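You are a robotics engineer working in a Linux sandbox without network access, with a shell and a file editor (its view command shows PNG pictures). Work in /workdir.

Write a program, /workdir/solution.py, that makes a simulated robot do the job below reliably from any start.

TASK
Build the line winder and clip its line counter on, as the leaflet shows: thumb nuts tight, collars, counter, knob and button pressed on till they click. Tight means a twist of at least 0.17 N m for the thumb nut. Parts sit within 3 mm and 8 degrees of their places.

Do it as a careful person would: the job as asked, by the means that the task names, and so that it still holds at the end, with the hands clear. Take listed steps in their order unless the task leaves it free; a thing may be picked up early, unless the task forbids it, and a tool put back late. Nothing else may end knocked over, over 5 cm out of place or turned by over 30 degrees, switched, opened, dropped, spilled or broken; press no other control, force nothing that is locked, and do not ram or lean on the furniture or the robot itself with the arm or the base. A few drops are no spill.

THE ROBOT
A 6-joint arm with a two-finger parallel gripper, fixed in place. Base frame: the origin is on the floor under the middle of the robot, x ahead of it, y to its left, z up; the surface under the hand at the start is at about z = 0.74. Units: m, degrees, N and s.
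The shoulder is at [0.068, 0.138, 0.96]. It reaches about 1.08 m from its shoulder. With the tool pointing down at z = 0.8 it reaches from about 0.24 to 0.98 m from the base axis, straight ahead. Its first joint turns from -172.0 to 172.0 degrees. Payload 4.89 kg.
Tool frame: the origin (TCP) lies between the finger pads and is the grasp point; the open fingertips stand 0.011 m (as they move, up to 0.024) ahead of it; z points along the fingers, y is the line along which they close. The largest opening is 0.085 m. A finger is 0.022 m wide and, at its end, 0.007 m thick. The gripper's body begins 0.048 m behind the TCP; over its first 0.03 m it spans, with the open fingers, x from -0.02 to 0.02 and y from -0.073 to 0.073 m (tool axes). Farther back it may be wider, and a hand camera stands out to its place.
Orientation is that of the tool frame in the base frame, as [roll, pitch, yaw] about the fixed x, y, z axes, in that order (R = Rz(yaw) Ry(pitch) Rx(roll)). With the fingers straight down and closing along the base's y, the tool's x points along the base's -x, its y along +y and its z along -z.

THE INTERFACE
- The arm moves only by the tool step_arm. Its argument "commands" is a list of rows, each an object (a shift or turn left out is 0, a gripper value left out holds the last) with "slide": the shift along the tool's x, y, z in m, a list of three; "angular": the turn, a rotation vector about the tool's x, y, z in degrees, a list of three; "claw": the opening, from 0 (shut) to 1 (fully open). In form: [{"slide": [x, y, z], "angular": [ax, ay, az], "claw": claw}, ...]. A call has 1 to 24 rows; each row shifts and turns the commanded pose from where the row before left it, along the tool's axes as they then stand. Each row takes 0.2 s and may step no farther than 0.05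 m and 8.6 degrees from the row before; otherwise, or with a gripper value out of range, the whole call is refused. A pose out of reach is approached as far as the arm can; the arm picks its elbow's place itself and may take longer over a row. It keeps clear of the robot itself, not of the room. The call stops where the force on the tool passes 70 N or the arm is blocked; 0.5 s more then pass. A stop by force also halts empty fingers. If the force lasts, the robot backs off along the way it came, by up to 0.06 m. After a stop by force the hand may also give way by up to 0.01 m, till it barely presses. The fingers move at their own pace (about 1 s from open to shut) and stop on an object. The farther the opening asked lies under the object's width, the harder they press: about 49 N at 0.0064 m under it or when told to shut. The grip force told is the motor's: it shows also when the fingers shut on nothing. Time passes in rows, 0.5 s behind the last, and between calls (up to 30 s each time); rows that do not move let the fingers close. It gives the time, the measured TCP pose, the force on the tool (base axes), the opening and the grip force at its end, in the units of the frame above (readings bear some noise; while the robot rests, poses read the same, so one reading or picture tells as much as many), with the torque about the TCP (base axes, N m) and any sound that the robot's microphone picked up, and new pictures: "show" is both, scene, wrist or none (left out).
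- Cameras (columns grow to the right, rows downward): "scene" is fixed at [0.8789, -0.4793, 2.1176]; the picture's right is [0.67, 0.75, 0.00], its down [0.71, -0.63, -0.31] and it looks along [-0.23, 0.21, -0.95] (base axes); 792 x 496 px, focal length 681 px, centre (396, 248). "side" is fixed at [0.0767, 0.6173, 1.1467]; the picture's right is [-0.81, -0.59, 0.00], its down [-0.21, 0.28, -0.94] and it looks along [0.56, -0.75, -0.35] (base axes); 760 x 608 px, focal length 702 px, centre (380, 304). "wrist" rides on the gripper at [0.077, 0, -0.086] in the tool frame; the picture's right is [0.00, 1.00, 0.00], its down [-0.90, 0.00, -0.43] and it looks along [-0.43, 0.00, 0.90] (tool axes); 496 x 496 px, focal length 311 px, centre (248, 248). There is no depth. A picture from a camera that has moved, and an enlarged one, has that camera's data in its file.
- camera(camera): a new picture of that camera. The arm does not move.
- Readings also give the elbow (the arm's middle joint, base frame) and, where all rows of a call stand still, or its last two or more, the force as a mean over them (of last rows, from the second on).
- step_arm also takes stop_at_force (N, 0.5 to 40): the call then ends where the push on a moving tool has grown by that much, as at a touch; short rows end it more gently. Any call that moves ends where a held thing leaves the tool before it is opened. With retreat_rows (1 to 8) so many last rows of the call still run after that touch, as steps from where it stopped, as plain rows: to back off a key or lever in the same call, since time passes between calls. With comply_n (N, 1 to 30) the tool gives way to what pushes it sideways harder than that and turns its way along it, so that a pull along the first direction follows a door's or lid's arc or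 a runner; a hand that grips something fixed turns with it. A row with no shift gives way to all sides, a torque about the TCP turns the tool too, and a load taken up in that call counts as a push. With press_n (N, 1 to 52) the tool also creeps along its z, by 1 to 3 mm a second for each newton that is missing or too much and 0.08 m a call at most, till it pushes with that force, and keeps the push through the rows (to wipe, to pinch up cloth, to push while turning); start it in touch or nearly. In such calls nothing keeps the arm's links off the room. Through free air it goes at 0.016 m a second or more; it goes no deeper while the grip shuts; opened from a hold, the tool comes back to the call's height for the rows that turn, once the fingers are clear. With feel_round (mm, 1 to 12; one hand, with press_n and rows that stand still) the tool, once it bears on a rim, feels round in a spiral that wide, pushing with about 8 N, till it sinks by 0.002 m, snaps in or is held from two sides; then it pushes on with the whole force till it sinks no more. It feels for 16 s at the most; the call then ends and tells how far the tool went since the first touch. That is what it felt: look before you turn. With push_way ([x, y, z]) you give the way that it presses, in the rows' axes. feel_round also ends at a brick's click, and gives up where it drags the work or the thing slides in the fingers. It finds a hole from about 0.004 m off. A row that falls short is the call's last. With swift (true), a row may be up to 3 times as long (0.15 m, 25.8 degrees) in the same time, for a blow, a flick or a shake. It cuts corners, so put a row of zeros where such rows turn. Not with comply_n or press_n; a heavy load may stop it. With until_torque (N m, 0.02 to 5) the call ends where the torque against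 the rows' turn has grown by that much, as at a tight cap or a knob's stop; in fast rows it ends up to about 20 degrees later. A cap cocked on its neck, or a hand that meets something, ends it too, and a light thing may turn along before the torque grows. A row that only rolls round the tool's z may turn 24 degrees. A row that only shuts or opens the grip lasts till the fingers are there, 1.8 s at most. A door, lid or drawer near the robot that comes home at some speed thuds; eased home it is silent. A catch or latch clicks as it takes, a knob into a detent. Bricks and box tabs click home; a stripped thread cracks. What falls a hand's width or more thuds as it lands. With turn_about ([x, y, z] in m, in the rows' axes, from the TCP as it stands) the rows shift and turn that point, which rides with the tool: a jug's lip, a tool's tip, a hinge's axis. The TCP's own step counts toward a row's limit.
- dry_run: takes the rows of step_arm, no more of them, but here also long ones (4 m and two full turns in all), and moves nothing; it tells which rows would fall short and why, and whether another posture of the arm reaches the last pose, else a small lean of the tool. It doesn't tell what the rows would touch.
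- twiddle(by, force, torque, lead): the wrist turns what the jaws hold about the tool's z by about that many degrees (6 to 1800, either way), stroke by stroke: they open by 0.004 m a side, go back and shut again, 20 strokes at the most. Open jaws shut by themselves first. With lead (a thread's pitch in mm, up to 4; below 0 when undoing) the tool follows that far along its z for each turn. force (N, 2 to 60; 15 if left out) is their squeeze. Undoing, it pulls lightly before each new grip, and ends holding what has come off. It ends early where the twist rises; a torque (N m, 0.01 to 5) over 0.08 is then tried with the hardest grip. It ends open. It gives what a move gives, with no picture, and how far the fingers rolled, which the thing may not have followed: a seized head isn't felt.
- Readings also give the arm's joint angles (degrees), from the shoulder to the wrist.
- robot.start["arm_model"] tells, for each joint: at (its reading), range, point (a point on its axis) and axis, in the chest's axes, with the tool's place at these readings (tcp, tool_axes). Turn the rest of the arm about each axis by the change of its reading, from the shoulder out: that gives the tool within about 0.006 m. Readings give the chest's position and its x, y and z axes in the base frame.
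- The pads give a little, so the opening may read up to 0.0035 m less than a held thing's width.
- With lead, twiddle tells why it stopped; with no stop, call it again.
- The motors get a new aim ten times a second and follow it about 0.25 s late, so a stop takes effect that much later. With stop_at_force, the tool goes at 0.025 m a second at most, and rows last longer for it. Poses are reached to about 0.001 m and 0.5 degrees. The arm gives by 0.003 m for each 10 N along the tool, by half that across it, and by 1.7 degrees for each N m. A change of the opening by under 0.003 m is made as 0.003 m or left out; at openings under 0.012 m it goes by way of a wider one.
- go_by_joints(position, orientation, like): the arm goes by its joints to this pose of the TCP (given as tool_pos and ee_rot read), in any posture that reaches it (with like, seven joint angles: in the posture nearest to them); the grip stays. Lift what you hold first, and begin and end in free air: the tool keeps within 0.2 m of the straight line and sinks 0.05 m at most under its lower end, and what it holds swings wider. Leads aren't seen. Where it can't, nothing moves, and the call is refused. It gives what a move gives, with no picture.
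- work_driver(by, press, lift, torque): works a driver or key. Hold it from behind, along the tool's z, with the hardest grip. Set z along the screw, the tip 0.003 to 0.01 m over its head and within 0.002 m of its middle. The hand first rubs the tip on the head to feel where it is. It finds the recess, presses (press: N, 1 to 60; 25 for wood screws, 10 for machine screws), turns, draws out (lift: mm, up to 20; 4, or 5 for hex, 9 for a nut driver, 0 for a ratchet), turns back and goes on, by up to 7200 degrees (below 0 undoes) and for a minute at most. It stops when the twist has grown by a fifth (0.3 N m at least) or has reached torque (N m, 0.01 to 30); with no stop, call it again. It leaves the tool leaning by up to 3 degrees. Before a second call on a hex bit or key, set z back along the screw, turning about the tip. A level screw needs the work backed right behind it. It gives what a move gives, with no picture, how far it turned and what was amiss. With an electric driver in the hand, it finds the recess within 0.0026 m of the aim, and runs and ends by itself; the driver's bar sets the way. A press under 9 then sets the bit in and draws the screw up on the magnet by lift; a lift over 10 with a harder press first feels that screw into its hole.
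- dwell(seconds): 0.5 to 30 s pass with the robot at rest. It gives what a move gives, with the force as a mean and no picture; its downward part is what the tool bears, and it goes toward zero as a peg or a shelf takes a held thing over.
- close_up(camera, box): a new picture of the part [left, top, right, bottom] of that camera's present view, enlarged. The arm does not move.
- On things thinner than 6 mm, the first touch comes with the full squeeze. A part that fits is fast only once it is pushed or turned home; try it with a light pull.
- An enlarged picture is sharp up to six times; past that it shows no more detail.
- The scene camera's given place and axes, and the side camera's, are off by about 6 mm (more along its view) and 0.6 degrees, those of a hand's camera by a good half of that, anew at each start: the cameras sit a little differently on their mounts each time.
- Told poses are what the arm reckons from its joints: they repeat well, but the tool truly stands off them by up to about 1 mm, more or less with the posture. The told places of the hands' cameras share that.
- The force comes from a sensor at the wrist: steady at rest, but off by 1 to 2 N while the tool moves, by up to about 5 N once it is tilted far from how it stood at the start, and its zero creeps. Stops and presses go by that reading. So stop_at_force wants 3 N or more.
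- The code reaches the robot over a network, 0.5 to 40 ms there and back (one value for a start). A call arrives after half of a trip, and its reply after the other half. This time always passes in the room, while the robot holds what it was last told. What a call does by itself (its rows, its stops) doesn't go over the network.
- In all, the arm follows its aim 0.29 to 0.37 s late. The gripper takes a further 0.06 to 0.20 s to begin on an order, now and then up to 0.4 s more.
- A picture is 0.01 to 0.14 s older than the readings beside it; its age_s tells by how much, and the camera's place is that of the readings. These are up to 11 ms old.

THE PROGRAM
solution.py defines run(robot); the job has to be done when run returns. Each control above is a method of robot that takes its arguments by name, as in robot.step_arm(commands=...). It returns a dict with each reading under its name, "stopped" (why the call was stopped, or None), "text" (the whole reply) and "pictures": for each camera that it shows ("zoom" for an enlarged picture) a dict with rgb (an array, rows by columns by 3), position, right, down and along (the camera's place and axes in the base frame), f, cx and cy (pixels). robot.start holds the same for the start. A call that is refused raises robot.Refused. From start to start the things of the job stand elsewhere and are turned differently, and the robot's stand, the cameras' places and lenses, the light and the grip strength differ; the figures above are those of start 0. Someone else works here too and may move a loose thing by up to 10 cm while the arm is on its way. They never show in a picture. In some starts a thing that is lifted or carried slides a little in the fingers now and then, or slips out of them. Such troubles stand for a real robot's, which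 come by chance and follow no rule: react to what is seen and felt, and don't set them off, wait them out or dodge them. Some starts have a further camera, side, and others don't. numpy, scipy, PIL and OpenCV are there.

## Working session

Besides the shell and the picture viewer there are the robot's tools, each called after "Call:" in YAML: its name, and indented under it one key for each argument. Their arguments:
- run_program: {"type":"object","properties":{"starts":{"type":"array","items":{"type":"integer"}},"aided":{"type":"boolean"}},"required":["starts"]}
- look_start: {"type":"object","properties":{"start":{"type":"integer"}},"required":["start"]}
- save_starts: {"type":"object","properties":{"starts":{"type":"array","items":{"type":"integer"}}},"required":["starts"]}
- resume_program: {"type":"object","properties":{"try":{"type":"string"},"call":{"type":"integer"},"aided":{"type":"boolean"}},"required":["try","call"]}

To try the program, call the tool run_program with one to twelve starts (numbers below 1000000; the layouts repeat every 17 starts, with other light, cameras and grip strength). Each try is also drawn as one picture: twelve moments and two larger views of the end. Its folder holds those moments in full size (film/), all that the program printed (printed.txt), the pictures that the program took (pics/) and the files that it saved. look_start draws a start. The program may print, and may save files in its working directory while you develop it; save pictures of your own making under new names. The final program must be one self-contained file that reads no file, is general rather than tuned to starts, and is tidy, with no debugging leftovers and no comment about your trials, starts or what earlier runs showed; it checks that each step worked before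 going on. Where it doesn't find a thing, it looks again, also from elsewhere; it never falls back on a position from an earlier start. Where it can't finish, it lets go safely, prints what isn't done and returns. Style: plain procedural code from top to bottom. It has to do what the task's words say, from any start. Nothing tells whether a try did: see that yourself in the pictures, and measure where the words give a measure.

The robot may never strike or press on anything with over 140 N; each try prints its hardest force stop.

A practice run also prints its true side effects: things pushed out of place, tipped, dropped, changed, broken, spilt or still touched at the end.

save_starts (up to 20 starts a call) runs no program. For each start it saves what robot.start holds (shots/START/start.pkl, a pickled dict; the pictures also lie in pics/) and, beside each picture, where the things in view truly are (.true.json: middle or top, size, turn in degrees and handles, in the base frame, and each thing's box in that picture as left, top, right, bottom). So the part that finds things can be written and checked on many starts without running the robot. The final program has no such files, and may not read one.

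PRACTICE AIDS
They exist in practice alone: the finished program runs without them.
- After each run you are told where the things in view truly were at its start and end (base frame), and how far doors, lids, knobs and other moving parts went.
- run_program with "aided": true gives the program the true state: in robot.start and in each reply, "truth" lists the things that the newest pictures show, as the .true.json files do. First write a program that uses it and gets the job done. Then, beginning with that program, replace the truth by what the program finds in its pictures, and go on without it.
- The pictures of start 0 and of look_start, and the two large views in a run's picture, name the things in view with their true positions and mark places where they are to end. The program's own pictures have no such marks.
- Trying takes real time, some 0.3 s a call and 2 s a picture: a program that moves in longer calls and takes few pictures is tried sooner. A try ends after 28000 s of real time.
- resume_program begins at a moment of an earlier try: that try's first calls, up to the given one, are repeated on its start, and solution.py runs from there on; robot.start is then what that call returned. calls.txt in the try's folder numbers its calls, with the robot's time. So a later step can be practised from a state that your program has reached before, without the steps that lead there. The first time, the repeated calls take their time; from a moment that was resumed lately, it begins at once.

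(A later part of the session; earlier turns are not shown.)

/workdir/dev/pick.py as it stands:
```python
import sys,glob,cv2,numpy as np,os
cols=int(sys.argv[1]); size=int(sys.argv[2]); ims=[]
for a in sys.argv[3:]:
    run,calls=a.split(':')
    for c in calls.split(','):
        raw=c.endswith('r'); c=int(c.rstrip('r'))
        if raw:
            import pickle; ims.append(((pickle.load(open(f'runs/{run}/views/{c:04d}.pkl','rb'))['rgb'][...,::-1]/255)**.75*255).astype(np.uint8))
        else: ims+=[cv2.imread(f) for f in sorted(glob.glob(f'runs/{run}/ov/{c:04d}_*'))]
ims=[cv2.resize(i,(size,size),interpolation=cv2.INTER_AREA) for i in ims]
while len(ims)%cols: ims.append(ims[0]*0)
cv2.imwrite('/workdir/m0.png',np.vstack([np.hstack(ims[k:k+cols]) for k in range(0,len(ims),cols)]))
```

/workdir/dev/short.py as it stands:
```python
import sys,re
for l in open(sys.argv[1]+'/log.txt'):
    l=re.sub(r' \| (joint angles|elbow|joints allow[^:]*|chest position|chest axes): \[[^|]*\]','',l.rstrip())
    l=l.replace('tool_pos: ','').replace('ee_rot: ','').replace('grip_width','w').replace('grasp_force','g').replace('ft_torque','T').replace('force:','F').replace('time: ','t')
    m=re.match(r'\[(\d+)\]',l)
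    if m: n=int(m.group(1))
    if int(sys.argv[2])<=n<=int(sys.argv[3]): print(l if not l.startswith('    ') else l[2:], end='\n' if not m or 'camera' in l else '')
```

View /workdir/start0/pics/000_scene.png

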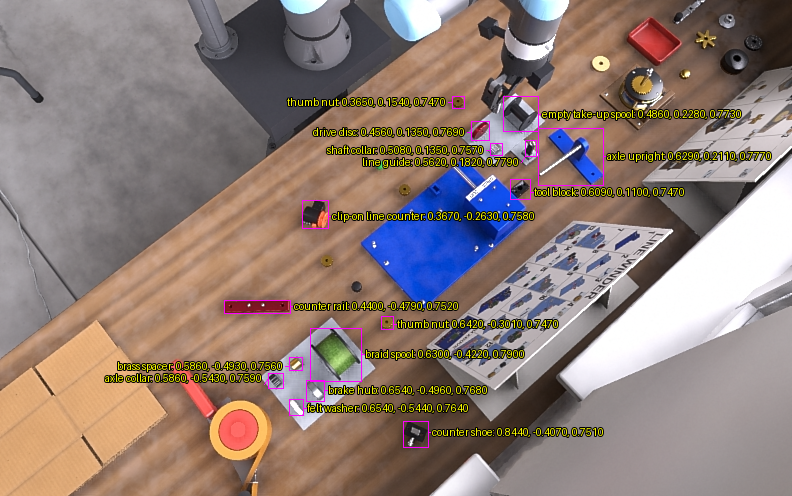

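```bash
cd /workdir && grep -v "try \(thumb\|axle\|shaft\|counter\|line\|tool\|speed\|jog\)" runs/018_start54/say.txt | grep -v "   turn" | cut -c1-170; cat runs/018_start54/printed.txt | tail -30
```

```text
[4] leaflet  fit 0.42 [164.1   71.09   0.  ] [-0.66 28.59  2.67]
[29] identify shaft rack fit 0.73 [-91.23 267.24  -0.16] [ 0.03 -0.05 -0.04]
[30] identify axle upright fit 0.84 [ 57.24 348.74  -0.1 ] [ 0.09 -0.09  3.  ]
[31] identify tool block fit 0.54 [116.38 169.42  -0.1 ] [  0.    -0.02 -56.71]
[32] identify thumb nut 1 fit 0.57 [-169.5    99.13   -0.14] [  0.    -0.01 -45.04]
[33] identify thumb nut 2 fit 0.56 [-275.92  139.98   -0.16] [ -0.    -0.01 -45.04]
[34] identify thumb nut 3 fit 0.60 [-194.56  166.79   -0.16] [ -0.01  -0.02 -45.04]
[35] identify line counter fit 0.05 [ 84.14 339.85  13.98] [61.71 72.3  83.51]
[36] identify jog button fit 0.74 [-148.93    8.03   -0.1 ] [  0.01  -0.   -45.04]
[37] identify speed knob fit 0.45 [-255.26  -96.08   -0.14] [  0.01  -0.   -45.04]
[38] identify counter shoe fit 0.02 [  24.59 -127.24    9.92] [  0.01  -0.   -90.24]
[43] identify counter shoe fit 0.61 [ 252.14 -231.97   -0.06] [ -0.01   0.   -12.47]
[44] identify thumb nut 4 fit 0.56 [ -51.61 -258.58   -0.08] [  0.    -0.01 -45.04]
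[46] forget thumb nut 4
[47] identify axle rack fit 0.74 [  56.34 -391.27    0.01] [-0.18  0.01 -0.1 ]
[48] identify counter rail fit 0.86 [-187.18 -199.16   -0.07] [   0.01    0.02 -144.72]
[49] identify line counter fit 0.46 [ -75.21 -348.     14.14] [ -42.18   89.47 -101.08]
[52] identify thumb nut 4 fit 0.50 [ -52.18 -259.12   -0.09] [ -0.01  -0.01 -45.04]
[54] leaflet 0.76 [165.35  86.05  -0.05] [-0.64 28.52  2.3 ]
[54] missing [] cpu 26
[57] locate axle upright fit 0.11 [-7.88 -1.6  -0.  ] [0.01 0.   7.91]
[57] forget axle upright
[61] identify axle upright fit 0.68 [ 60.54 403.42  -0.17] [ 0.06 -0.08  1.81]
[64] locate axle upright fit 0.74 [-0.43 -0.2  -0.15] [-0.08 -0.02 -0.45]
[67] gripped axle upright 32.1 31.7 [-0.2 -1.   1.2] 43.7
[70] in hand axle upright fit 0.75 [ 0.35 -0.26  0.23] [-0.02 -0.47 -0.11]
[71] host axle upright fit 0.93 [-0.19  0.1  -0.52] [-0.04 -0.01  0.04]
[74] try 0 0 in 4.5 [  0.78   0.32 -14.5 ] [-0.15  0.16  0.06] [ 1.1  0.2 -1.5]
[75]    slid -0.1 [-1.9 -1.2  5.2]
[79] seated axle upright fit 0.77 [ 0.04  0.13 -0.04] [-0.08 -0.04 -0.06]
[79] DONE axle upright 138.2 cpu 38
[82] locate thumb nut 1 fit 0.71 [-1.21 -0.78 -0.02] [-0.    0.01  0.  ]
[85] gripped thumb nut 1 24.0 23.6 [-0.2  0.2  0.6] 43.6
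[88] in hand thumb nut 1 fit 0.71 [ 0.01 -0.04 -0.07] [0.   0.18 0.  ]
[89] host thumb nut 1 fit 0.95 [-0.6  -0.04 -0.05] [-0. -0. -0.]
[92] try 0 0 in 4.01 [ 0.05  0.26 -6.99] [-0.21 -0.23 -0.  ] [ 0.3  0.1 -0.1]
[93]    slid 6.19 [ 0.7 -0.4  0. ]
[147] seated thumb nut 1 fit 0.73 [ 0.89 -0.41  0.84] [-0.08 -0.36 -0.  ]
[147] DONE thumb nut 1 283.9 cpu 48
[152] locate thumb nut 2 fit 0.68 [-0.84 -0.41 -0.03] [0.   0.01 0.  ]
[155] gripped thumb nut 2 24.0 23.6 [0.5 0.7 0.5] 43.7
[158] in hand thumb nut 2 fit 0.73 [0.16 0.16 0.09] [ 0.03  0.3  -0.  ]
[159] host thumb nut 2 fit 0.96 [-0.42  0.2  -0.18] [-0.    0.01  0.04]
[162] try 0 0 in 3.93 [-0.33 -0.01 -7.07] [0.21 0.08 0.  ] [-0.1  1.   0.4]
[163]    slid 6.57 [0.  1.3 0.6]
[219] seated thumb nut 2 fit 0.72 [-0.13 -0.43  1.12] [-0.3   0.11 -0.  ]
[219] DONE thumb nut 2 508.2 cpu 61
[223] locate brake hub fit 0.88 [-2.64  0.23 -0.09] [-0.08 -0.08 -0.19]
[227] gripped brake hub 43.2 43.7 [-0.2  0.8  1.2] 42.9
[230] in hand brake hub fit 0.97 [ 0.66 -0.16  0.18] [-0.   -1.22  0.01]
[231] host brake hub fit 1.00 [0.1  0.87 0.14] [ 0.   -0.   -0.09]
[235] try 0 0 in 3.47 [-108.81    0.17   -2.15] [0.1  0.14 0.15] [0.8 0.2 0.1]
[236]    slid 0.65 [ 4.3 -3.8  0. ]
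[240] seated brake hub fit 0.96 [ 0.81 -0.21  0.32] [-1.15 -1.15  0.12]
[240] DONE brake hub 539.3 cpu 62
[243] locate felt washer fit 0.83 [-2.79  0.55  0.  ] [-0.06 -0.06  1.29]
[246] gripped felt washer 33.9 35.4 [1.  0.4 1.1] 5.7
[249] in hand felt washer fit 0.79 [-0.52  0.12  0.66] [ 0.   -0.32  0.04]
[250] host felt washer fit 1.00 [0.31 0.71 0.04] [ 0.   -0.   -0.11]
[255] try 0 0 in 4.2 [-96.29  -0.1   -1.02] [-0.    0.06  0.19] [ 0.2 -0.1  0.7]
[256]    slid 0.04 [ 3.4 -2.6  0.7]
[263]    slid 0.7 [ 1.9 -0.3  1.3]
[265] pushed felt washer 0.7 False
[267] seated felt washer fit 0.95 [-0.7   0.41  1.52] [0.15 0.15 0.06]
[267] DONE felt washer 578.9 cpu 64
[270] locate braid spool fit 0.89 [-2.66  0.2   0.02] [-0.17 -0.17  0.12]
[273] gripped braid spool 72.3 74 [ 0.7 -0.4  1.8] 42.7
[276] in hand braid spool fit 0.93 [ 0.61 -0.09 -0.59] [-0.   -0.13 -0.02]
[277] host braid spool fit 1.00 [0.14 1.04 0.09] [ 0.   -0.   -0.03]
[280] try 0 0 in 4.06 [-88.34  -0.39  -0.39] [ 0.   -0.01 -0.02] [ 0.6  0.3 -1.1]
[281]    slid 0.16 [ 6.1 -3.8 -2.1]
[285] seated braid spool fit 0.95 [ 0.89 -0.63 -0.49] [-0.38 -0.38 -0.07]
[285] DONE braid spool 604.3 cpu 65
[288] locate brass spacer fit 0.93 [-2.59  0.3  -0.05] [-0.   -0.   -0.06]
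[292] gripped brass spacer 19.5 19.7 [0.  0.6 1.4] 43.9
[295] in hand brass spacer fit 0.83 [-0.01 -0.09  0.51] [ 0.   -0.24  0.02]
[296] host brass spacer fit 0.98 [0.11 0.98 0.07] [ 0.   -0.   -0.06]
[299] try 0 0 in 4.51 [-33.79  -0.23  -0.3 ] [ 0.    0.12 -0.23] [ 2.6  0.8 -1.2]
[300]    slid -0.48 [ 2.3  0.5 -2.2]
[306]    slide stop 1.15 [ 0.5 -1.1 -0.5]
[308]    slid 1.07 [ 1.2 -0.6  1.1]
[310] pushed brass spacer 1.07 False
[312] seated brass spacer fit 0.84 [ 0.13 -0.39  0.02] [0.03 0.03 0.18]
[312] DONE brass spacer 639.5 cpu 66
[315] locate axle collar fit 0.87 [-3.1  -0.12  0.  ] [ 0.    0.   -0.79]
[319] gripped axle collar 26.7 26.8 [1.  0.7 1. ] 43.6
[323] in hand axle collar fit 0.82 [ 0.02 -0.12 -0.04] [-0.   -0.   -0.03]
[324] host axle collar fit 1.00 [ 0.17  0.8  -0.02] [0. 0. 0.]
[327] try 0 0 in 3.92 [-15.48   0.09   0.23] [-0.    0.07  0.01] [ 0.8 -0.2  0.3]
[328]    slid 0.91 [ 5.8 -4.  -1. ]
[332] seated axle collar fit 0.86 [ 0.57 -1.21  0.12] [ 0.05  0.05 -0.27]
[332] DONE axle collar 665.3 cpu 67
[337] locate drive disc fit 0.84 [-0.89 -1.29  0.05] [-0.07  0.07  0.19]
[340] gripped drive disc 44.7 45.5 [ 0.8 -0.1  0.5] 42.5
[343] in hand drive disc fit 0.95 [0.05 0.02 0.53] [-0.   -1.34  0.05]
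[344] host drive disc fit 0.95 [-0.58  0.09  0.47] [ 0.01 -0.01  0.03]
[347] try 0 0 in 4.62 [78.25 -0.5   2.2 ] [ 0.2   0.11 -0.08] [ 1.6  0.  -2. ]
[348]    slide stop 9.13 [ 0.8  2.2 -3.7]
[350]    slid 0.44 [ 0.5 -2.7 -5.3]
[356]    slid -0.41 [-0.1 -0.8  0.2]
[358] pushed drive disc -0.41 False
[360] seated drive disc fit 0.89 [ 0.09  0.11 -0.9 ] [ 0.7  -0.7  -0.95]
[360] DONE drive disc 703.6 cpu 69
[363] locate take-up spool fit 0.82 [-0.54 -1.34 -0.  ] [ 0.26 -0.26 -0.11]
[366] gripped take-up spool 21.6 21.9 [0.9 0.7 0.9] 43.6
[369] in hand take-up spool fit 0.89 [ 0.11  0.15 -0.58] [ 0.   -0.26 -0.11]
[370] host take-up spool fit 0.92 [0.02 0.2  0.2 ] [-0.   -0.01  0.06]
[373] try 0 0 in 4.07 [68.73 -0.23 -0.15] [-0.1  -0.17  0.1 ] [ 0.9  0.2 -0.9]
[374]    slid 0.49 [-2.9 -6.5  1.9]
[378] seated take-up spool fit 0.89 [-0.36 -0.42 -0.97] [ 0.49 -0.49  0.06]
[378] DONE take-up spool 727.9 cpu 70
[381] locate shaft collar fit 0.88 [-0.78 -1.11  0.01] [ 0.01 -0.01 -1.03]
[384] gripped shaft collar 22.8 22.8 [1.7 0.3 1. ] 44.0
[387] in hand shaft collar fit 0.96 [0.51 0.15 0.09] [ 0.   -0.17  0.02]
[388] host shaft collar fit 0.92 [-0.14  0.08 -0.01] [-0.   -0.    0.12]
[391] try 0 0 in 4.4 [13.6  -0.26  0.4 ] [ 0.   -0.03 -0.19] [ 0.4 -0.2  1.2]
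[392]    slid -0.18 [ 0.7 -0.3  0.7]
[398]    slide stop 1.05 [-1.6 -1.8 -0.6]
[400]    slid 0.98 [-0.3 -0.8  1.1]
[401]    press 18 [-10.1 -14.6   7.8] [385.2 350.7 808.7] None True
[403] pushed shaft collar -0.51 True
[405] seated shaft collar fit 0.84 [ 0.28 -0.4  -0.36] [-0.07  0.07 -0.79]
[405] DONE shaft collar 760.8 cpu 71
[409] slot [1.83 0.65] fit 0.00 [-1.24 -0.33 -0.02] [ 0.01 -0.02  0.28]
[412] slot [1.99 0.84] fit 0.00 [-0.95  0.93 -0.08] [0.02 0.01 0.13]
[415] locate counter rail fit 0.95 [-1.04 -0.11 -0.07] [-0.01 -0.08  0.29]
[418] gripped counter rail 21.9 21.7 [ 0.6 -0.1  1. ] 43.6
[421] in hand counter rail fit 0.95 [ 1.22  0.21 -0.37] [-0.04 -0.24  0.03]
[422] host counter rail fit 0.98 [-0.01 -0.31 -0.01] [ 0. -0. -0.]
[425] try 0 0 in 3.85 [  0.43  -0.35 -21.15] [-0.04  0.21 -0.04] [ 1.   0.6 -0.1]
[426]    slid 0.25 [0.3 0.  4.9]
[430] seated counter rail fit 0.96 [0.22 0.43 0.79] [-0.17  0.01  0.19]
[430] DONE counter rail 804.7 cpu 74
[433] locate thumb nut 3 fit 0.69 [-1.14 -1.04 -0.01] [-0.01 -0.   -0.  ]
[436] gripped thumb nut 3 24.0 23.6 [ 1.5 -0.3  1.2] 43.8
[439] in hand thumb nut 3 fit 0.75 [ 0.16 -0.01 -0.06] [-0.01  0.24 -0.  ]
[440] host thumb nut 3 fit 0.97 [-1.04  0.37 -0.03] [-0.   -0.02  0.11]
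[444] try 0 0 in 4.34 [-0.29  0.46 -6.66] [ 0.02  0.14 -0.  ] [2.3 1.5 0.1]
[445]    slid 6.56 [1.1 0.5 1.7]
[481] seated thumb nut 3 fit 0.73 [ 1.02 -0.31  1.33] [-0.18  0.1   0.  ]
[481] DONE thumb nut 3 921.2 cpu 81
[485] locate thumb nut 4 fit 0.74 [-1.09  0.4  -0.  ] [-0.    0.01 -0.  ]
[489] gripped thumb nut 4 24.0 23.6 [1.4 0.7 1.7] 44.0
[492] in hand thumb nut 4 fit 0.71 [-0.48  0.1  -0.14] [ 0.   0.2 -0. ]
[493] host thumb nut 4 fit 0.93 [-0.66  0.3   0.33] [-0.02  0.01  0.25]
[496] try 0 0 in 4.8 [-0.37  0.41 -6.2 ] [-0.01  0.21  0.  ] [2.3 0.2 0.1]
[497]    slid 6.2 [ 1.4 -0.2  2.2]
[536] seated thumb nut 4 fit 0.71 [1.24 0.12 0.65] [ 0.12 -0.46  0.  ]
[536] DONE thumb nut 4 1038.5 cpu 88
[540] locate counter shoe fit 0.92 [-1.36 -0.74 -0.02] [ 0.05 -0.05 -0.05]
[544] gripped counter shoe 42.0 41.7 [2.  0.1 1.6] 42.6
[548] in hand counter shoe fit 0.92 [ 0.5  -0.24 -0.34] [-0.01  0.27  0.07]
[549] host counter shoe fit 0.98 [-0.13  0.79  0.09] [-0.01 -0.02  0.16]
[552] try 0 0 in 3.79 [ 0.3  -0.19 -4.91] [ 0.19 -0.17 -0.06] [1.5 0.8 1.6]
[553]    slid 0.41 [1.2 0.7 4.2]
[557] seated counter shoe fit 0.94 [-0.23 -0.08  0.24] [-0.15  0.15  0.04]
[557] DONE counter shoe 1064.8 cpu 89
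[560] locate line counter fit 0.90 [-2.29 -0.01 -0.16] [-0.12  0.01 -0.77]
[564] gripped line counter 48.9 48.6 [1.7 0.7 2.9] 43.5
[567] in hand line counter fit 0.89 [ 0.65  0.58 -0.18] [0.24 0.12 0.02]
[568] host line counter fit 0.93 [ 0.21 -0.42  0.04] [ 0.02 -0.01  0.  ]
[572] try 0 0 in 4.77 [-3.27 -0.24 -3.56] [ 0.08  0.11 -0.23] [1.1 1.4 1.7]
[573]    slide stop 1.63 [ 0.  -0.2  1. ]
[575]    slid 1.43 [1.3 0.8 2.1]
[580]    touch 1.12
[581]    press 18 [ 0.6  0.7 17.2] [544.5 248.  852.4] None False
[582]    press 35 [-1.7  0.8 35.9] [545.2 248.8 851. ] None True
[583] pushed line counter -0.68 True
[585] seated line counter fit 0.82 [0.25 0.59 0.38] [-0.07 -0.04  0.32]
[585] DONE line counter 1107.8 cpu 90
[589] locate tool block fit 0.98 [-1.11 -1.77 -0.04] [-0.   -0.    0.13]
[592] gripped tool block 24.0 23.7 [1.3 0.  1.3] 44.1
[595] in hand tool block fit 0.99 [ 0.38  0.1  -0.33] [ 0.02 -0.18  0.02]
[596] host tool block fit 1.00 [0.17 0.42 0.15] [ 0.01 -0.02 -0.01]
[599] try 0 0 in 4.27 [-0.33  0.1  -3.53] [-0.06  0.11 -0.3 ] [ 0.9 -0.5  2. ]
[600]    slid 0.23 [ 0.4 -0.7  6. ]
[604] seated tool block fit 0.99 [0.21 0.15 0.58] [-0.04  0.19  0.08]
[604] DONE tool block 1135.2 cpu 92
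[607] locate line guide fit 0.90 [-0.6  -0.86  0.01] [-0.05 -0.05 -0.06]
[610] gripped line guide 8.1 7.9 [1.1 0.2 1.7] 44.2
[613] in hand line guide fit 0.88 [-0.38 -0.25  0.2 ] [-0.35 -0.5   0.02]
[614] host line guide fit 0.91 [-0.69 -0.26  0.11] [-0.    0.01  0.04]
[619] try 0 0 in 4.58 [  0.36   0.62 -12.82] [ 0.19 -0.16 -0.33] [2.  0.9 1. ]
[620]    slid -0.48 [ 1.9 -0.1  4.1]
[624] seated line guide fit 0.92 [-0.42  0.09 -0.7 ] [-0.18 -0.01  0.74]
[624] DONE line guide 1160.2 cpu 93
[627] locate speed knob fit 0.91 [-1.03 -0.63 -0.06] [-0.01  0.04  0.02]
[630] gripped speed knob 21.3 21.2 [1.8 0.  1.5] 44.4
[635] in hand speed knob fit 0.86 [-0.15  0.18  0.15] [0.01 0.64 0.  ]
[636] host speed knob fit 0.98 [-0.17  0.19  0.14] [0.12 0.   0.15]
[640] try 0 0 in 3.57 [-0.17 -0.32 -4.93] [-0.07 -0.05 -0.1 ] [ 2.1 -0.1  2.5]
[641]    slid 1.33 [ 0.  -0.1  6.1]
[646]    touch 2.09
[647]    press 18 [-1.4 -1.5 18.2] [453.3 445.8 853.4] None True
[648] pushed speed knob 0.79 True
[650] seated speed knob fit 0.91 [-0.14 -0.14  0.24] [-0.12  0.72  0.01]
[650] DONE speed knob 1193.5 cpu 94
[654] locate jog button fit 0.95 [-1.53 -0.96  0.05] [-0.02  0.03  0.01]
[657] gripped jog button 16.8 16.3 [1.9 0.5 1.1] 43.7
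[660] in hand jog button fit 0.96 [ 0.01 -0.12 -0.13] [-0.02  0.71  0.  ]
[661] host jog button fit 0.91 [ 0.06 -0.22 -0.21] [-0.01  0.01  0.1 ]
[664] try 0 0 in -1.1 [-0.35 -0.18 -6.8 ] [-0.12  0.23 -0.  ] [1.4 0.1 1.3]
[667] try 1 0 in 3.2 [ 0.41 -0.59 -2.51] [-0.12  0.23 -0.  ] [ 1.8 -0.2  1.8]
[668]    slid 2.3 [ 1.  -0.4  7.7]
[673]    touch 2.65
[674]    press 18 [-2.  -1.7 17.7] [482.  417.9 850.3] None False
[675]    press 35 [-6.7 -3.3 34.9] [481.6 417.8 849.4] None True
[676] pushed jog button 1.45 True
[678] seated jog button fit 0.97 [-0.73 -0.02  1.41] [-0.2   0.58 -0.  ]
[678] DONE jog button 1228.1 cpu 95
mounted 20
```

View /workdir/runs/018_start54/film.png

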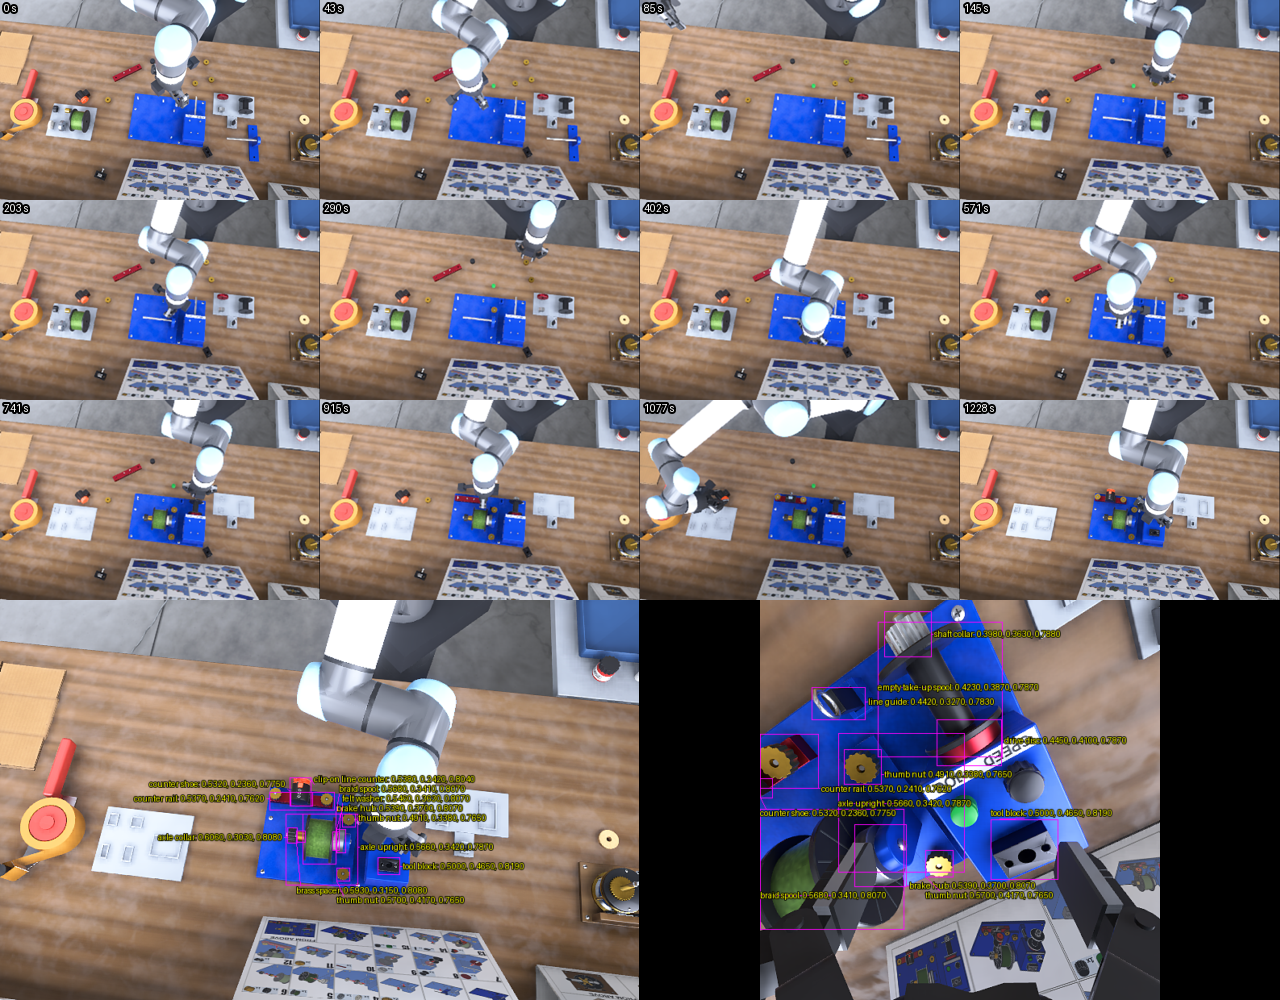

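```bash
cd /workdir && grep -H "slot" runs/01[678]*/say.txt | cut -c1-90; python3 dev/pick.py 2 600 018_start54:409r,412r
```

```text
runs/018_start54/say.txt:[409] slot [1.83 0.65] fit 0.00 [-1.24 -0.33 -0.02] [ 0.01 -0.02 
runs/018_start54/say.txt:[412] slot [1.99 0.84] fit 0.00 [-0.95  0.93 -0.08] [0.02 0.01 0.
runs/018_start57/say.txt:[440] slot [1.97 0.78] fit 0.00 [-0.76 -0.1  -0.32] [ 0.05 -0.02 
runs/018_start57/say.txt:[443] slot [1.74 0.67] fit 0.00 [-0.95 -0.37 -0.08] [-0.01 -0.02 
runs/018_start67/say.txt:[422] slot [1.99 0.84] fit 0.00 [-0.17  0.6   0.22] [0.01 0.   0.
runs/018_start67/say.txt:[425] slot [1.89 0.69] fit 0.00 [-0.15 -0.58 -0.14] [-0.02 -0.02 
```

View /workdir/m0.png

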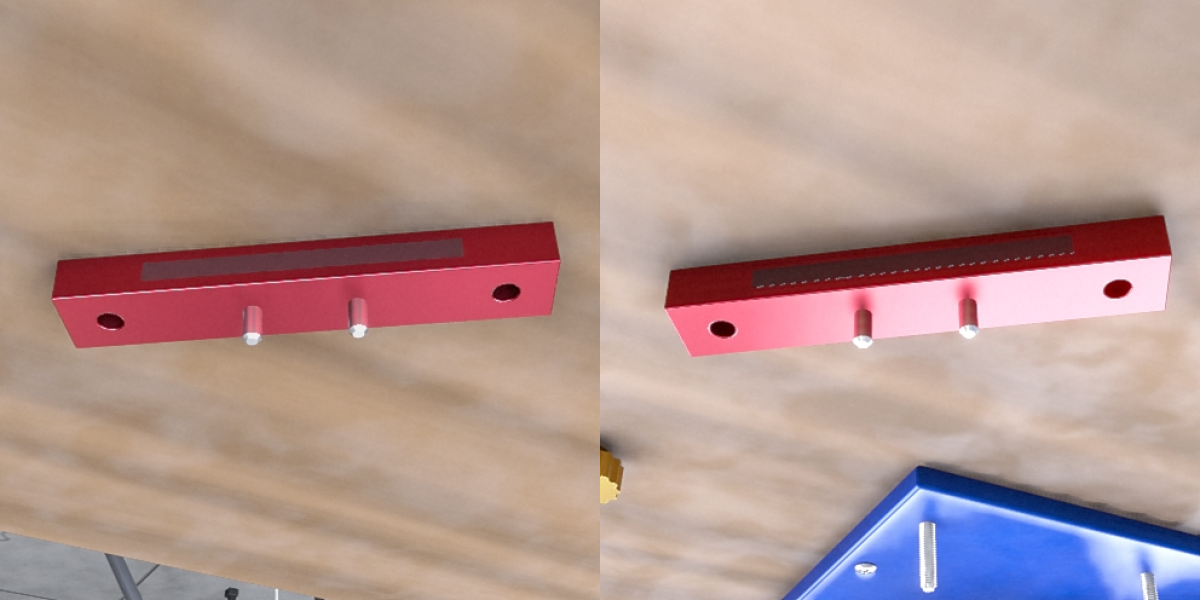

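```bash
cd /workdir && grep -H "LOST\|STUCK\|\] slid " runs/01[678]*/say.txt | cut -c1-220; echo; grep -H "gripped felt" runs/01[5678]*/say.txt; echo; grep -H "in hand" runs/018*/say.txt | awk '{print}' | cut -c10-140 | sed 's/say.txt//' | sort -t' ' -k4,5 | awk '{printf "%s\n",$0}' | head -100
```

```text
runs/018_start52/say.txt:[254] LOST felt washer time: 542.8
runs/018_start52/say.txt:[331] STUCK the felt washer was not found
runs/018_start57/say.txt:[660] slid line guide fit 0.81 [ 6.46 -0.67 -9.75] [  0.07 -24.35   0.02]
runs/018_start57/say.txt:[681] STUCK the line guide can't be gripped where it lies
runs/018_start61/say.txt:[240] LOST felt washer time: 508.5
runs/018_start61/say.txt:[291] slid felt washer fit 0.89 [-5.86  0.36 -0.15] [ 0.   -6.45 -0.2 ]
runs/018_start61/say.txt:[303] LOST felt washer time: 580.7
runs/018_start61/say.txt:[307] STUCK the felt washer can't be gripped where it lies
runs/018_start62/say.txt:[235] STUCK the brake hub can't be gripped where it lies
runs/018_start67/say.txt:[549] STUCK the thumb nut 4 was not found

runs/018_start52/say.txt:[245] gripped felt washer 34.5 35.4 [ 0.  -0.6  0.7] 6.3
runs/018_start54/say.txt:[246] gripped felt washer 33.9 35.4 [1.  0.4 1.1] 5.7
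runs/018_start57/say.txt:[266] gripped felt washer 34.1 35.4 [-0.2  1.4  1.5] 6.5
runs/018_start61/say.txt:[239] gripped felt washer 32.8 35.4 [ 0.3  0.3 -0.5] 0.2
runs/018_start61/say.txt:[266] gripped felt washer 33.9 35.4 [-0.5 -0.1  0. ] 4.1
runs/018_start67/say.txt:[254] gripped felt washer 33.3 35.4 [0.  0.3 0.9] 5.3

start54/:[323] in hand axle collar fit 0.82 [ 0.02 -0.12 -0.04] [-0.   -0.   -0.03]
start57/:[343] in hand axle collar fit 0.85 [ 0.5  -0.02  0.07] [ 0.   -0.09  0.  ]
start67/:[331] in hand axle collar fit 0.80 [ 0.14 -0.13  0.01] [-0.   -0.17 -0.03]
start52/:[65] in hand axle upright fit 0.78 [ 0.14 -0.25  0.11] [-0.07 -0.38 -0.01]
start54/:[70] in hand axle upright fit 0.75 [ 0.35 -0.26  0.23] [-0.02 -0.47 -0.11]
start57/:[86] in hand axle upright fit 0.79 [ 0.73 -0.16  0.58] [ 0.07 -0.72  0.05]
start61/:[67] in hand axle upright fit 0.77 [ 0.68  0.01 -0.11] [-0.17 -0.39  0.04]
start62/:[62] in hand axle upright fit 0.77 [0.13 0.19 0.16] [ 0.12 -0.52  0.07]
start67/:[69] in hand axle upright fit 0.84 [ 0.31 -0.41  0.15] [ 0.09 -0.6  -0.03]
start54/:[276] in hand braid spool fit 0.93 [ 0.61 -0.09 -0.59] [-0.   -0.13 -0.02]
start57/:[295] in hand braid spool fit 0.91 [ 0.64 -0.34 -0.72] [-0.02 -0.18 -0.01]
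start67/:[288] in hand braid spool fit 0.91 [ 0.35 -0.24 -0.46] [-0.01 -0.15 -0.06]
start52/:[230] in hand brake hub fit 0.96 [1.09 0.1  0.21] [ 0.   -1.54 -0.09]
start54/:[230] in hand brake hub fit 0.97 [ 0.66 -0.16  0.18] [-0.   -1.22  0.01]
start57/:[248] in hand brake hub fit 0.81 [-0.19 -0.26  0.02] [-0.   -0.36 -0.16]
start61/:[224] in hand brake hub fit 0.98 [ 0.66  0.23 -0.03] [ 0.   -1.31 -0.02]
start67/:[237] in hand brake hub fit 0.94 [ 0.09 -0.64  0.33] [-0.01 -1.18 -0.03]
start54/:[295] in hand brass spacer fit 0.83 [-0.01 -0.09  0.51] [ 0.   -0.24  0.02]
start57/:[315] in hand brass spacer fit 0.98 [0.19 0.04 0.54] [-0.    1.07 -0.01]
start67/:[306] in hand brass spacer fit 0.86 [-0.63 -0.14  0.52] [ 0.   -0.12  0.02]
start54/:[421] in hand counter rail fit 0.95 [ 1.22  0.21 -0.37] [-0.04 -0.24  0.03]
start57/:[452] in hand counter rail fit 0.97 [0.66 0.31 0.05] [-0.03 -0.28  0.16]
start67/:[434] in hand counter rail fit 0.97 [ 0.2  -0.43 -0.31] [-0.07 -0.09  0.17]
start54/:[548] in hand counter shoe fit 0.92 [ 0.5  -0.24 -0.34] [-0.01  0.27  0.07]
start57/:[596] in hand counter shoe fit 0.93 [-0.14  0.16  0.06] [-0.08 -1.07  0.15]
start54/:[343] in hand drive disc fit 0.95 [0.05 0.02 0.53] [-0.   -1.34  0.05]
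start57/:[364] in hand drive disc fit 0.97 [-0.07 -0.25  0.92] [-0.01 -1.45  0.12]
start67/:[349] in hand drive disc fit 0.94 [-0.05 -0.19  0.27] [ 0.   -0.73 -0.43]
start52/:[248] in hand felt washer fit 0.76 [-0.72 -0.02  0.64] [-0.   -0.8   0.03]
start54/:[249] in hand felt washer fit 0.79 [-0.52  0.12  0.66] [ 0.   -0.32  0.04]
start57/:[269] in hand felt washer fit 0.98 [-0.55 -0.19  0.92] [-0.    0.7  -0.04]
start61/:[269] in hand felt washer fit 0.88 [-0.22 -0.41 -0.94] [-0.    3.05 -0.02]
start61/:[291] in hand felt washer fit 0.55 [-2.82  0.09 -1.06] [0.01 0.04 0.06]
start67/:[257] in hand felt washer fit 0.70 [-0.06 -0.04  0.36] [-0.   -0.47 -0.02]
start54/:[660] in hand jog button fit 0.96 [ 0.01 -0.12 -0.13] [-0.02  0.71  0.  ]
start54/:[567] in hand line counter fit 0.89 [ 0.65  0.58 -0.18] [0.24 0.12 0.02]
start57/:[615] in hand line counter fit 0.82 [-0.14 -0.4   0.55] [-0.3   0.47  0.42]
start54/:[613] in hand line guide fit 0.88 [-0.38 -0.25  0.2 ] [-0.35 -0.5   0.02]
start57/:[660] in hand line guide fit 0.51 [ 0.81 -0.71 -0.01] [0.02 0.72 0.09]
start54/:[387] in hand shaft collar fit 0.96 [0.51 0.15 0.09] [ 0.   -0.17  0.02]
start57/:[416] in hand shaft collar fit 0.93 [ 0.14  0.03 -0.01] [-0.    0.06 -0.  ]
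start67/:[400] in hand shaft collar fit 0.94 [ 0.16 -0.34  0.  ] [-0.   -0.01 -0.01]
start54/:[635] in hand speed knob fit 0.86 [-0.15  0.18  0.15] [0.01 0.64 0.  ]
start54/:[369] in hand take-up spool fit 0.89 [ 0.11  0.15 -0.58] [ 0.   -0.26 -0.11]
start57/:[389] in hand take-up spool fit 0.84 [0.72 0.12 1.29] [ 0.   -0.95 -0.13]
start67/:[375] in hand take-up spool fit 0.85 [-0.01 -0.28 -0.15] [-0.01 -0.25  0.06]
start52/:[155] in hand thumb nut 2 fit 0.74 [ 0.4  -0.07  0.22] [ 0.    0.23 -0.  ]
start52/:[84] in hand thumb nut 1 fit 0.75 [-0.06 -0.08 -0.07] [-0.01  0.23 -0.  ]
start54/:[158] in hand thumb nut 2 fit 0.73 [0.16 0.16 0.09] [ 0.03  0.3  -0.  ]
start54/:[439] in hand thumb nut 3 fit 0.75 [ 0.16 -0.01 -0.06] [-0.01  0.24 -0.  ]
start54/:[492] in hand thumb nut 4 fit 0.71 [-0.48  0.1  -0.14] [ 0.   0.2 -0. ]
start54/:[88] in hand thumb nut 1 fit 0.71 [ 0.01 -0.04 -0.07] [0.   0.18 0.  ]
start57/:[104] in hand thumb nut 1 fit 0.71 [ 0.47 -0.07  0.04] [0.   0.29 0.  ]
start57/:[179] in hand thumb nut 2 fit 0.73 [ 0.26 -0.26 -0.03] [-0.02  0.04 -0.  ]
start57/:[471] in hand thumb nut 3 fit 0.74 [ 0.36 -0.1  -0.05] [-0.02  0.15 -0.  ]
start57/:[525] in hand thumb nut 4 fit 0.73 [0.26 0.03 0.04] [-0.01  0.1   0.  ]
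start61/:[154] in hand thumb nut 2 fit 0.72 [-0.25 -0.32 -0.21] [-0.02 -0.02  0.  ]
start61/:[87] in hand thumb nut 1 fit 0.72 [-0.26 -0.18 -0.09] [-0.02  0.15  0.  ]
start62/:[159] in hand thumb nut 2 fit 0.76 [2.59 0.01 0.52] [ 0.01 -0.09 -0.  ]
start62/:[86] in hand thumb nut 1 fit 0.74 [ 0.31 -0.05  0.17] [-0.    0.26 -0.  ]
start67/:[154] in hand thumb nut 2 fit 0.72 [ 0.51 -0.15  0.12] [-0.01  0.14  0.  ]
start67/:[469] in hand thumb nut 3 fit 0.82 [ 0.27 -0.59 -0.04] [-0.05  0.09 -0.  ]
start67/:[90] in hand thumb nut 1 fit 0.72 [ 0.24 -0.27 -0.12] [-0.01  0.17 -0.  ]
start54/:[595] in hand tool block fit 0.99 [ 0.38  0.1  -0.33] [ 0.02 -0.18  0.02]
start57/:[641] in hand tool block fit 0.99 [-0.25 -0.16  0.2 ] [-0.01 -0.14  0.22]
```

```bash
cd /workdir && grep -n "felt" runs/018_start52/say.txt | head; python3 dev/short.py runs/018_start52 238 262 | cut -c1-330
```

```text
166:[242] locate felt washer fit 0.84 [-2.93  5.55 -0.02] [-0.04 -0.04 -1.5 ]
167:[245] gripped felt washer 34.5 35.4 [ 0.  -0.6  0.7] 6.3
168:[248] in hand felt washer fit 0.76 [-0.72 -0.02  0.64] [-0.   -0.8   0.03]
169:[249] host felt washer fit 1.00 [1.48 0.95 0.01] [0.   0.   0.14]
171:[254] LOST felt washer time: 542.8
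179:[254] forget felt washer
181:[258]       try felt washer 0 0.5 0.26
182:[258]       try felt washer 0 0.52 0.26
183:[258]       try felt washer 1 0.36 0.05
184:[258] identify felt washer fit 0.26 [ 20.69 -13.21  27.39] [ 0.02 -0.01  2.86]
[238] step_arm {'commands': 1}  t516.9 | [0.6101, 0.3721, 0.8632] | [-179.8, -1.3, 135.0] | F [0.4, 0.2, -0.8] | mean F [0.32, -0.03, -0.97] | T: [-0.01, 0.03, -0.02] | w: 0.0852 | g: 0.0
[239] close_up {'camera': 'wrist', 'box': [174, 201, 316, 343]}
## seated brake hub fit 0.94 [-0.04 -0.96  0.46] [-1.28 -1.28  0.21]
## DONE brake hub 516.9 cpu 53
[240] step_arm {'commands': 1}  t518.9 | [0.6101, 0.3721, 0.8632] | [-179.8, -1.3, 135.0] | F [0.3, 0.1, -0.8] | mean F [0.3, -0.05, -0.9] | T: [0.0, 0.03, -0.03] | w: 0.0445 | g: 0.1
[241] step_arm {'commands': 19}  t523.6 | [0.9782, 0.0631, 0.8256] | [165.0, 0.5, 135.0] | F [-0.6, -0.7, -0.5] | T: [0.12, -0.11, -0.01] | w: 0.0445 | g: 0.2
[242] close_up {'camera': 'wrist', 'box': [184, 197, 320, 333]}
## locate felt washer fit 0.84 [-2.93  5.55 -0.02] [-0.04 -0.04 -1.5 ]
[243] step_arm {'commands': 2}  t524.7 | [0.9786, 0.0723, 0.8058] | [165.0, 0.4, 133.4] | F [-0.2, -0.7, -0.3] | T: [0.11, -0.05, 0.0] | w: 0.0445 | g: 0.0
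[244] step_arm {'commands': 5, 'stop_at_force': 7}  t526.4 | [0.9833, 0.0769, 0.7817] | [165.0, 0.5, 133.4] | F [-0.1, -0.9, 0.1] | T: [0.12, -0.03, 0.01] | w: 0.0445 | g: 0.1
[245] step_arm {'commands': 1}  t527.6 | [0.9833, 0.0769, 0.7821] | [165.0, 0.5, 133.4] | F [0.0, -0.6, 0.7] | mean F [-0.11, -0.74, 0.35] | T: [0.12, -0.04, 0.02] | w: 0.0345 | g: 6.3
## gripped felt washer 34.5 35.4 [ 0.  -0.6  0.7] 6.3
[246] step_arm {'commands': 3}  t528.8 | [0.9832, 0.0769, 0.8117] | [165.0, 0.5, 133.4] | F [-0.3, -1.1, -0.7] | T: [0.18, -0.08, -0.01] | w: 0.0345 | g: 6.3
[247] step_arm {'commands': 17}  t533.4 | [0.6983, 0.2811, 0.8299] | [179.9, 0.0, 135.0] | F [-0.2, 0.0, -0.4] | T: [0.02, -0.05, -0.01] | w: 0.0345 | g: 5.9
[248] close_up {'camera': 'wrist', 'box': [167, 238, 327, 398]}
## in hand felt washer fit 0.76 [-0.72 -0.02  0.64] [-0.   -0.8   0.03]
[249] close_up {'camera': 'wrist', 'box': [141, 126, 347, 332]}
## host felt washer fit 1.00 [1.48 0.95 0.01] [0.   0.   0.14]
[250] step_arm {'commands': 1}  t534.3 | [0.6883, 0.2922, 0.8303] | [179.7, -0.4, 135.0] | F [0.1, -0.3, -0.6] | T: [0.07, -0.02, -0.02] | w: 0.0345 | g: 6.0
[251] step_arm {'commands': 1}  t535.2 | [0.6881, 0.2933, 0.8263] | [179.7, -0.4, 135.0] | F [0.3, -0.7, -0.3] | T: [0.1, 0.02, -0.02] | w: 0.0345 | g: 5.8
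[252] step_arm {'commands': 1}  t536.0 | [0.6883, 0.2921, 0.8265] | [179.7, -0.4, 135.0] | F [0.0, -0.6, -0.3] | T: [0.1, -0.03, -0.03] | w: 0.0345 | g: 6.3
[253] step_arm {'commands': 2, 'stop_at_force': 8}  t537.0 | [0.6835, 0.2968, 0.827] | [-180.0, -0.5, 135.0] | F [1.2, -0.7, -1.9] | T: [0.09, -0.03, -0.02] | w: 0.0345 | g: 5.8
## try 0 0 in 3.99 [-96.5   -0.07  -1.82] [ 0.1  -0.09  0.07] [ 1.2 -0.7 -1.9]
[254] step_arm {'commands': 18, 'stop_at_force': 8}  t542.8 | [0.6236, 0.3598, 0.8274] | [179.5, -0.2, 134.8] | F [1.6, -0.1, -0.4] | T: [0.02, -0.02, -0.13] | w: 0.0368 | g: 24.6 | stopped in row 18: the held thing left the tool; the commanded pose is now the measured one
## LOST felt washer t542.8
[0.6236, 0.3598, 0.8274]
[179.5, -0.2, 134.8]
F [1.6, -0.1, -0.4]
T: [0.02, -0.02, -0.13]
w: 0.0368
g: 24.6
joint angles: [20.9, 34.9, 0.0
## forget felt washer
[255] step_arm {'commands': 1}  t544.4 | [0.6235, 0.3598, 0.8273] | [179.5, -0.2, 135.1] | F [0.0, -0.7, -0.5] | mean F [0.28, -0.51, -0.3] | T: [0.12, -0.03, -0.03] | w: 0.0852 | g: 0.1
[256] step_arm {'commands': 6}  t546.3 | [0.6358, 0.3291, 0.9712] | [-179.8, -10.5, 111.2] | F [0.5, -0.3, -0.5] | T: [0.05, 0.04, -0.02] | w: 0.0852 | g: 0.0
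[257] camera {'camera': 'wrist'}
## forget jog button
[258] close_up {'camera': 'wrist', 'box': [217, 156, 301, 240]}
##       try felt washer 0 0.5 0.26
##       try felt washer 0 0.52 0.26
##       try felt washer 1 0.36 0.05
## identify felt washer fit 0.26 [ 20.69 -13.21  27.39] [ 0.02 -0.01  2.86]
[259] close_up {'camera': 'wrist', 'box': [192, 167, 276, 251]}
##       try felt washer 0 0.49 0.25
##       try felt washer 0 0.5 0.25
##       try felt washer 1 0.29 0.0
## identify felt washer fit 0.25 [ 20.72 -13.26  27.39] [ 0.04 -0.01  2.71]
[260] step_arm {'commands': 11}  t550.4 | [0.6008, 0.3381, 0.9708] | [-179.9, -10.5, 41.2] | F [0.5, -0.5, 0.0] | T: [0.08, 0.07, 0.0] | w: 0.0852 | g: 0.0
[261] camera {'camera': 'wrist'}
[262] close_up {'camera': 'wrist', 'box': [207, 148, 291, 232]}
##       try felt washer 0 0.69 0.0
##       try felt washer 0 0.68 0.0
##       try felt washer 1 0.34 0.04
## identify felt washer fit 0.04 [22.52  3.54 13.72] [ 84.62 -35.06 -35.09]
```

```bash
cd /workdir && grep -H -i "gripped felt" runs/*/say.txt runs/*/printed.txt 2>/dev/null; grep -H -i "felt" runs/01[0-5]*/printed.txt | head -20; ls runs/016_start18 runs/017_start34; tail -3 runs/01[67]*/printed.txt | cut -c1-200 | head -70
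```

```text
runs/012_start0/say.txt:[216] gripped felt washer 30.1 35.4 [0.3 0.1 2. ] 49.1
runs/013_start0/say.txt:[217] gripped felt washer 33.6 35.4 [-0.4 -0.4  0.5] 3.9
runs/014_start0/say.txt:[217] gripped felt washer 33.6 35.4 [-0.3 -0.3 -0.2] 3.9
runs/018_start52/say.txt:[245] gripped felt washer 34.5 35.4 [ 0.  -0.6  0.7] 6.3
runs/018_start54/say.txt:[246] gripped felt washer 33.9 35.4 [1.  0.4 1.1] 5.7
runs/018_start57/say.txt:[266] gripped felt washer 34.1 35.4 [-0.2  1.4  1.5] 6.5
runs/018_start61/say.txt:[239] gripped felt washer 32.8 35.4 [ 0.3  0.3 -0.5] 0.2
runs/018_start61/say.txt:[266] gripped felt washer 33.9 35.4 [-0.5 -0.1  0. ] 4.1
runs/018_start67/say.txt:[254] gripped felt washer 33.3 35.4 [0.  0.3 0.9] 5.3
runs/016_start18:
calls.txt
ck_0024_cal.pkl
film
film.png
log.txt
pics
printed.txt
solution.py
views

runs/017_start34:
calls.txt
ck_0028_cal.pkl
ck_0063_survey.pkl
film
film.png
log.txt
ov
pics
printed.txt
say.txt
solution.py
viewstail: option used in invalid context -- 3
```

```bash
cd /workdir && python3 dev/pick.py 4 400 018_start52:248r,249r,258r,262r 018_start61:236,266r,269,291 018_start62:159,159r 018_start57:660,660r
```

```text
Traceback (most recent call last):
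  File "/workdir/dev/pick.py", line 8, in <module>
    import pickle; ims.append(((pickle.load(open(f'runs/{run}/views/{c:04d}.pkl','rb'))['rgb'][...,::-1]/255)**.75*255).astype(np.uint8))
                                            ~~~~^^^^^^^^^^^^^^^^^^^^^^^^^^^^^^^^^^^^^^
FileNotFoundError: [Errno 2] No such file or directory: 'runs/018_start61/views/0266.pkl'
```

```bash
cd /workdir && python3 dev/short.py runs/012_start0 214 232 | cut -c1-260; python3 dev/pick.py 4 400 018_start52:248r,249r,258r,262r 018_start61:236,269,291 018_start62:159,159r 018_start57:660
```

```text
[214] step_arm {'commands': 1}  t446.9 | [0.6546, -0.5436, 0.8038] | [179.9, -0.1, 91.4] | F [0.4, -0.1, 0.8] | T: [0.01, 0.05, 0.0] | w: 0.0445 | g: 0.1
[215] step_arm {'commands': 5, 'stop_at_force': 7}  t448.5 | [0.6546, -0.5435, 0.779] | [179.9, -0.1, 91.5] | F [0.6, -0.2, -0.6] | T: [0.0, 0.09, 0.01] | w: 0.0445 | g: 0.1
[216] step_arm {'commands': 1}  t449.9 | [0.6546, -0.5435, 0.7793] | [179.8, -0.1, 91.5] | F [0.3, 0.1, 2.0] | mean F [0.4, -0.23, 0.2] | T: [0.02, 0.09, 0.01] | w: 0.0301 | g: 49.1
## gripped felt washer 30.1 35.4 [0.3 0.1 2. ] 49.1
[217] step_arm {'commands': 1}  t451.0 | [0.6549, -0.5434, 0.7785] | [179.8, -0.1, 91.5] | F [0.5, 0.0, -0.2] | mean F [0.46, -0.01, 0.47] | T: [-0.01, 0.07, 0.01] | w: 0.0448 | g: 0.1
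[218] step_arm {'commands': 1}  t451.8 | [0.6543, -0.5429, 0.8231] | [179.8, -0.1, 91.5] | F [0.4, -0.3, -0.3] | T: [0.03, 0.07, -0.01] | w: 0.0448 | g: 0.1
## STUCK not taken
## cpu 21.35
```

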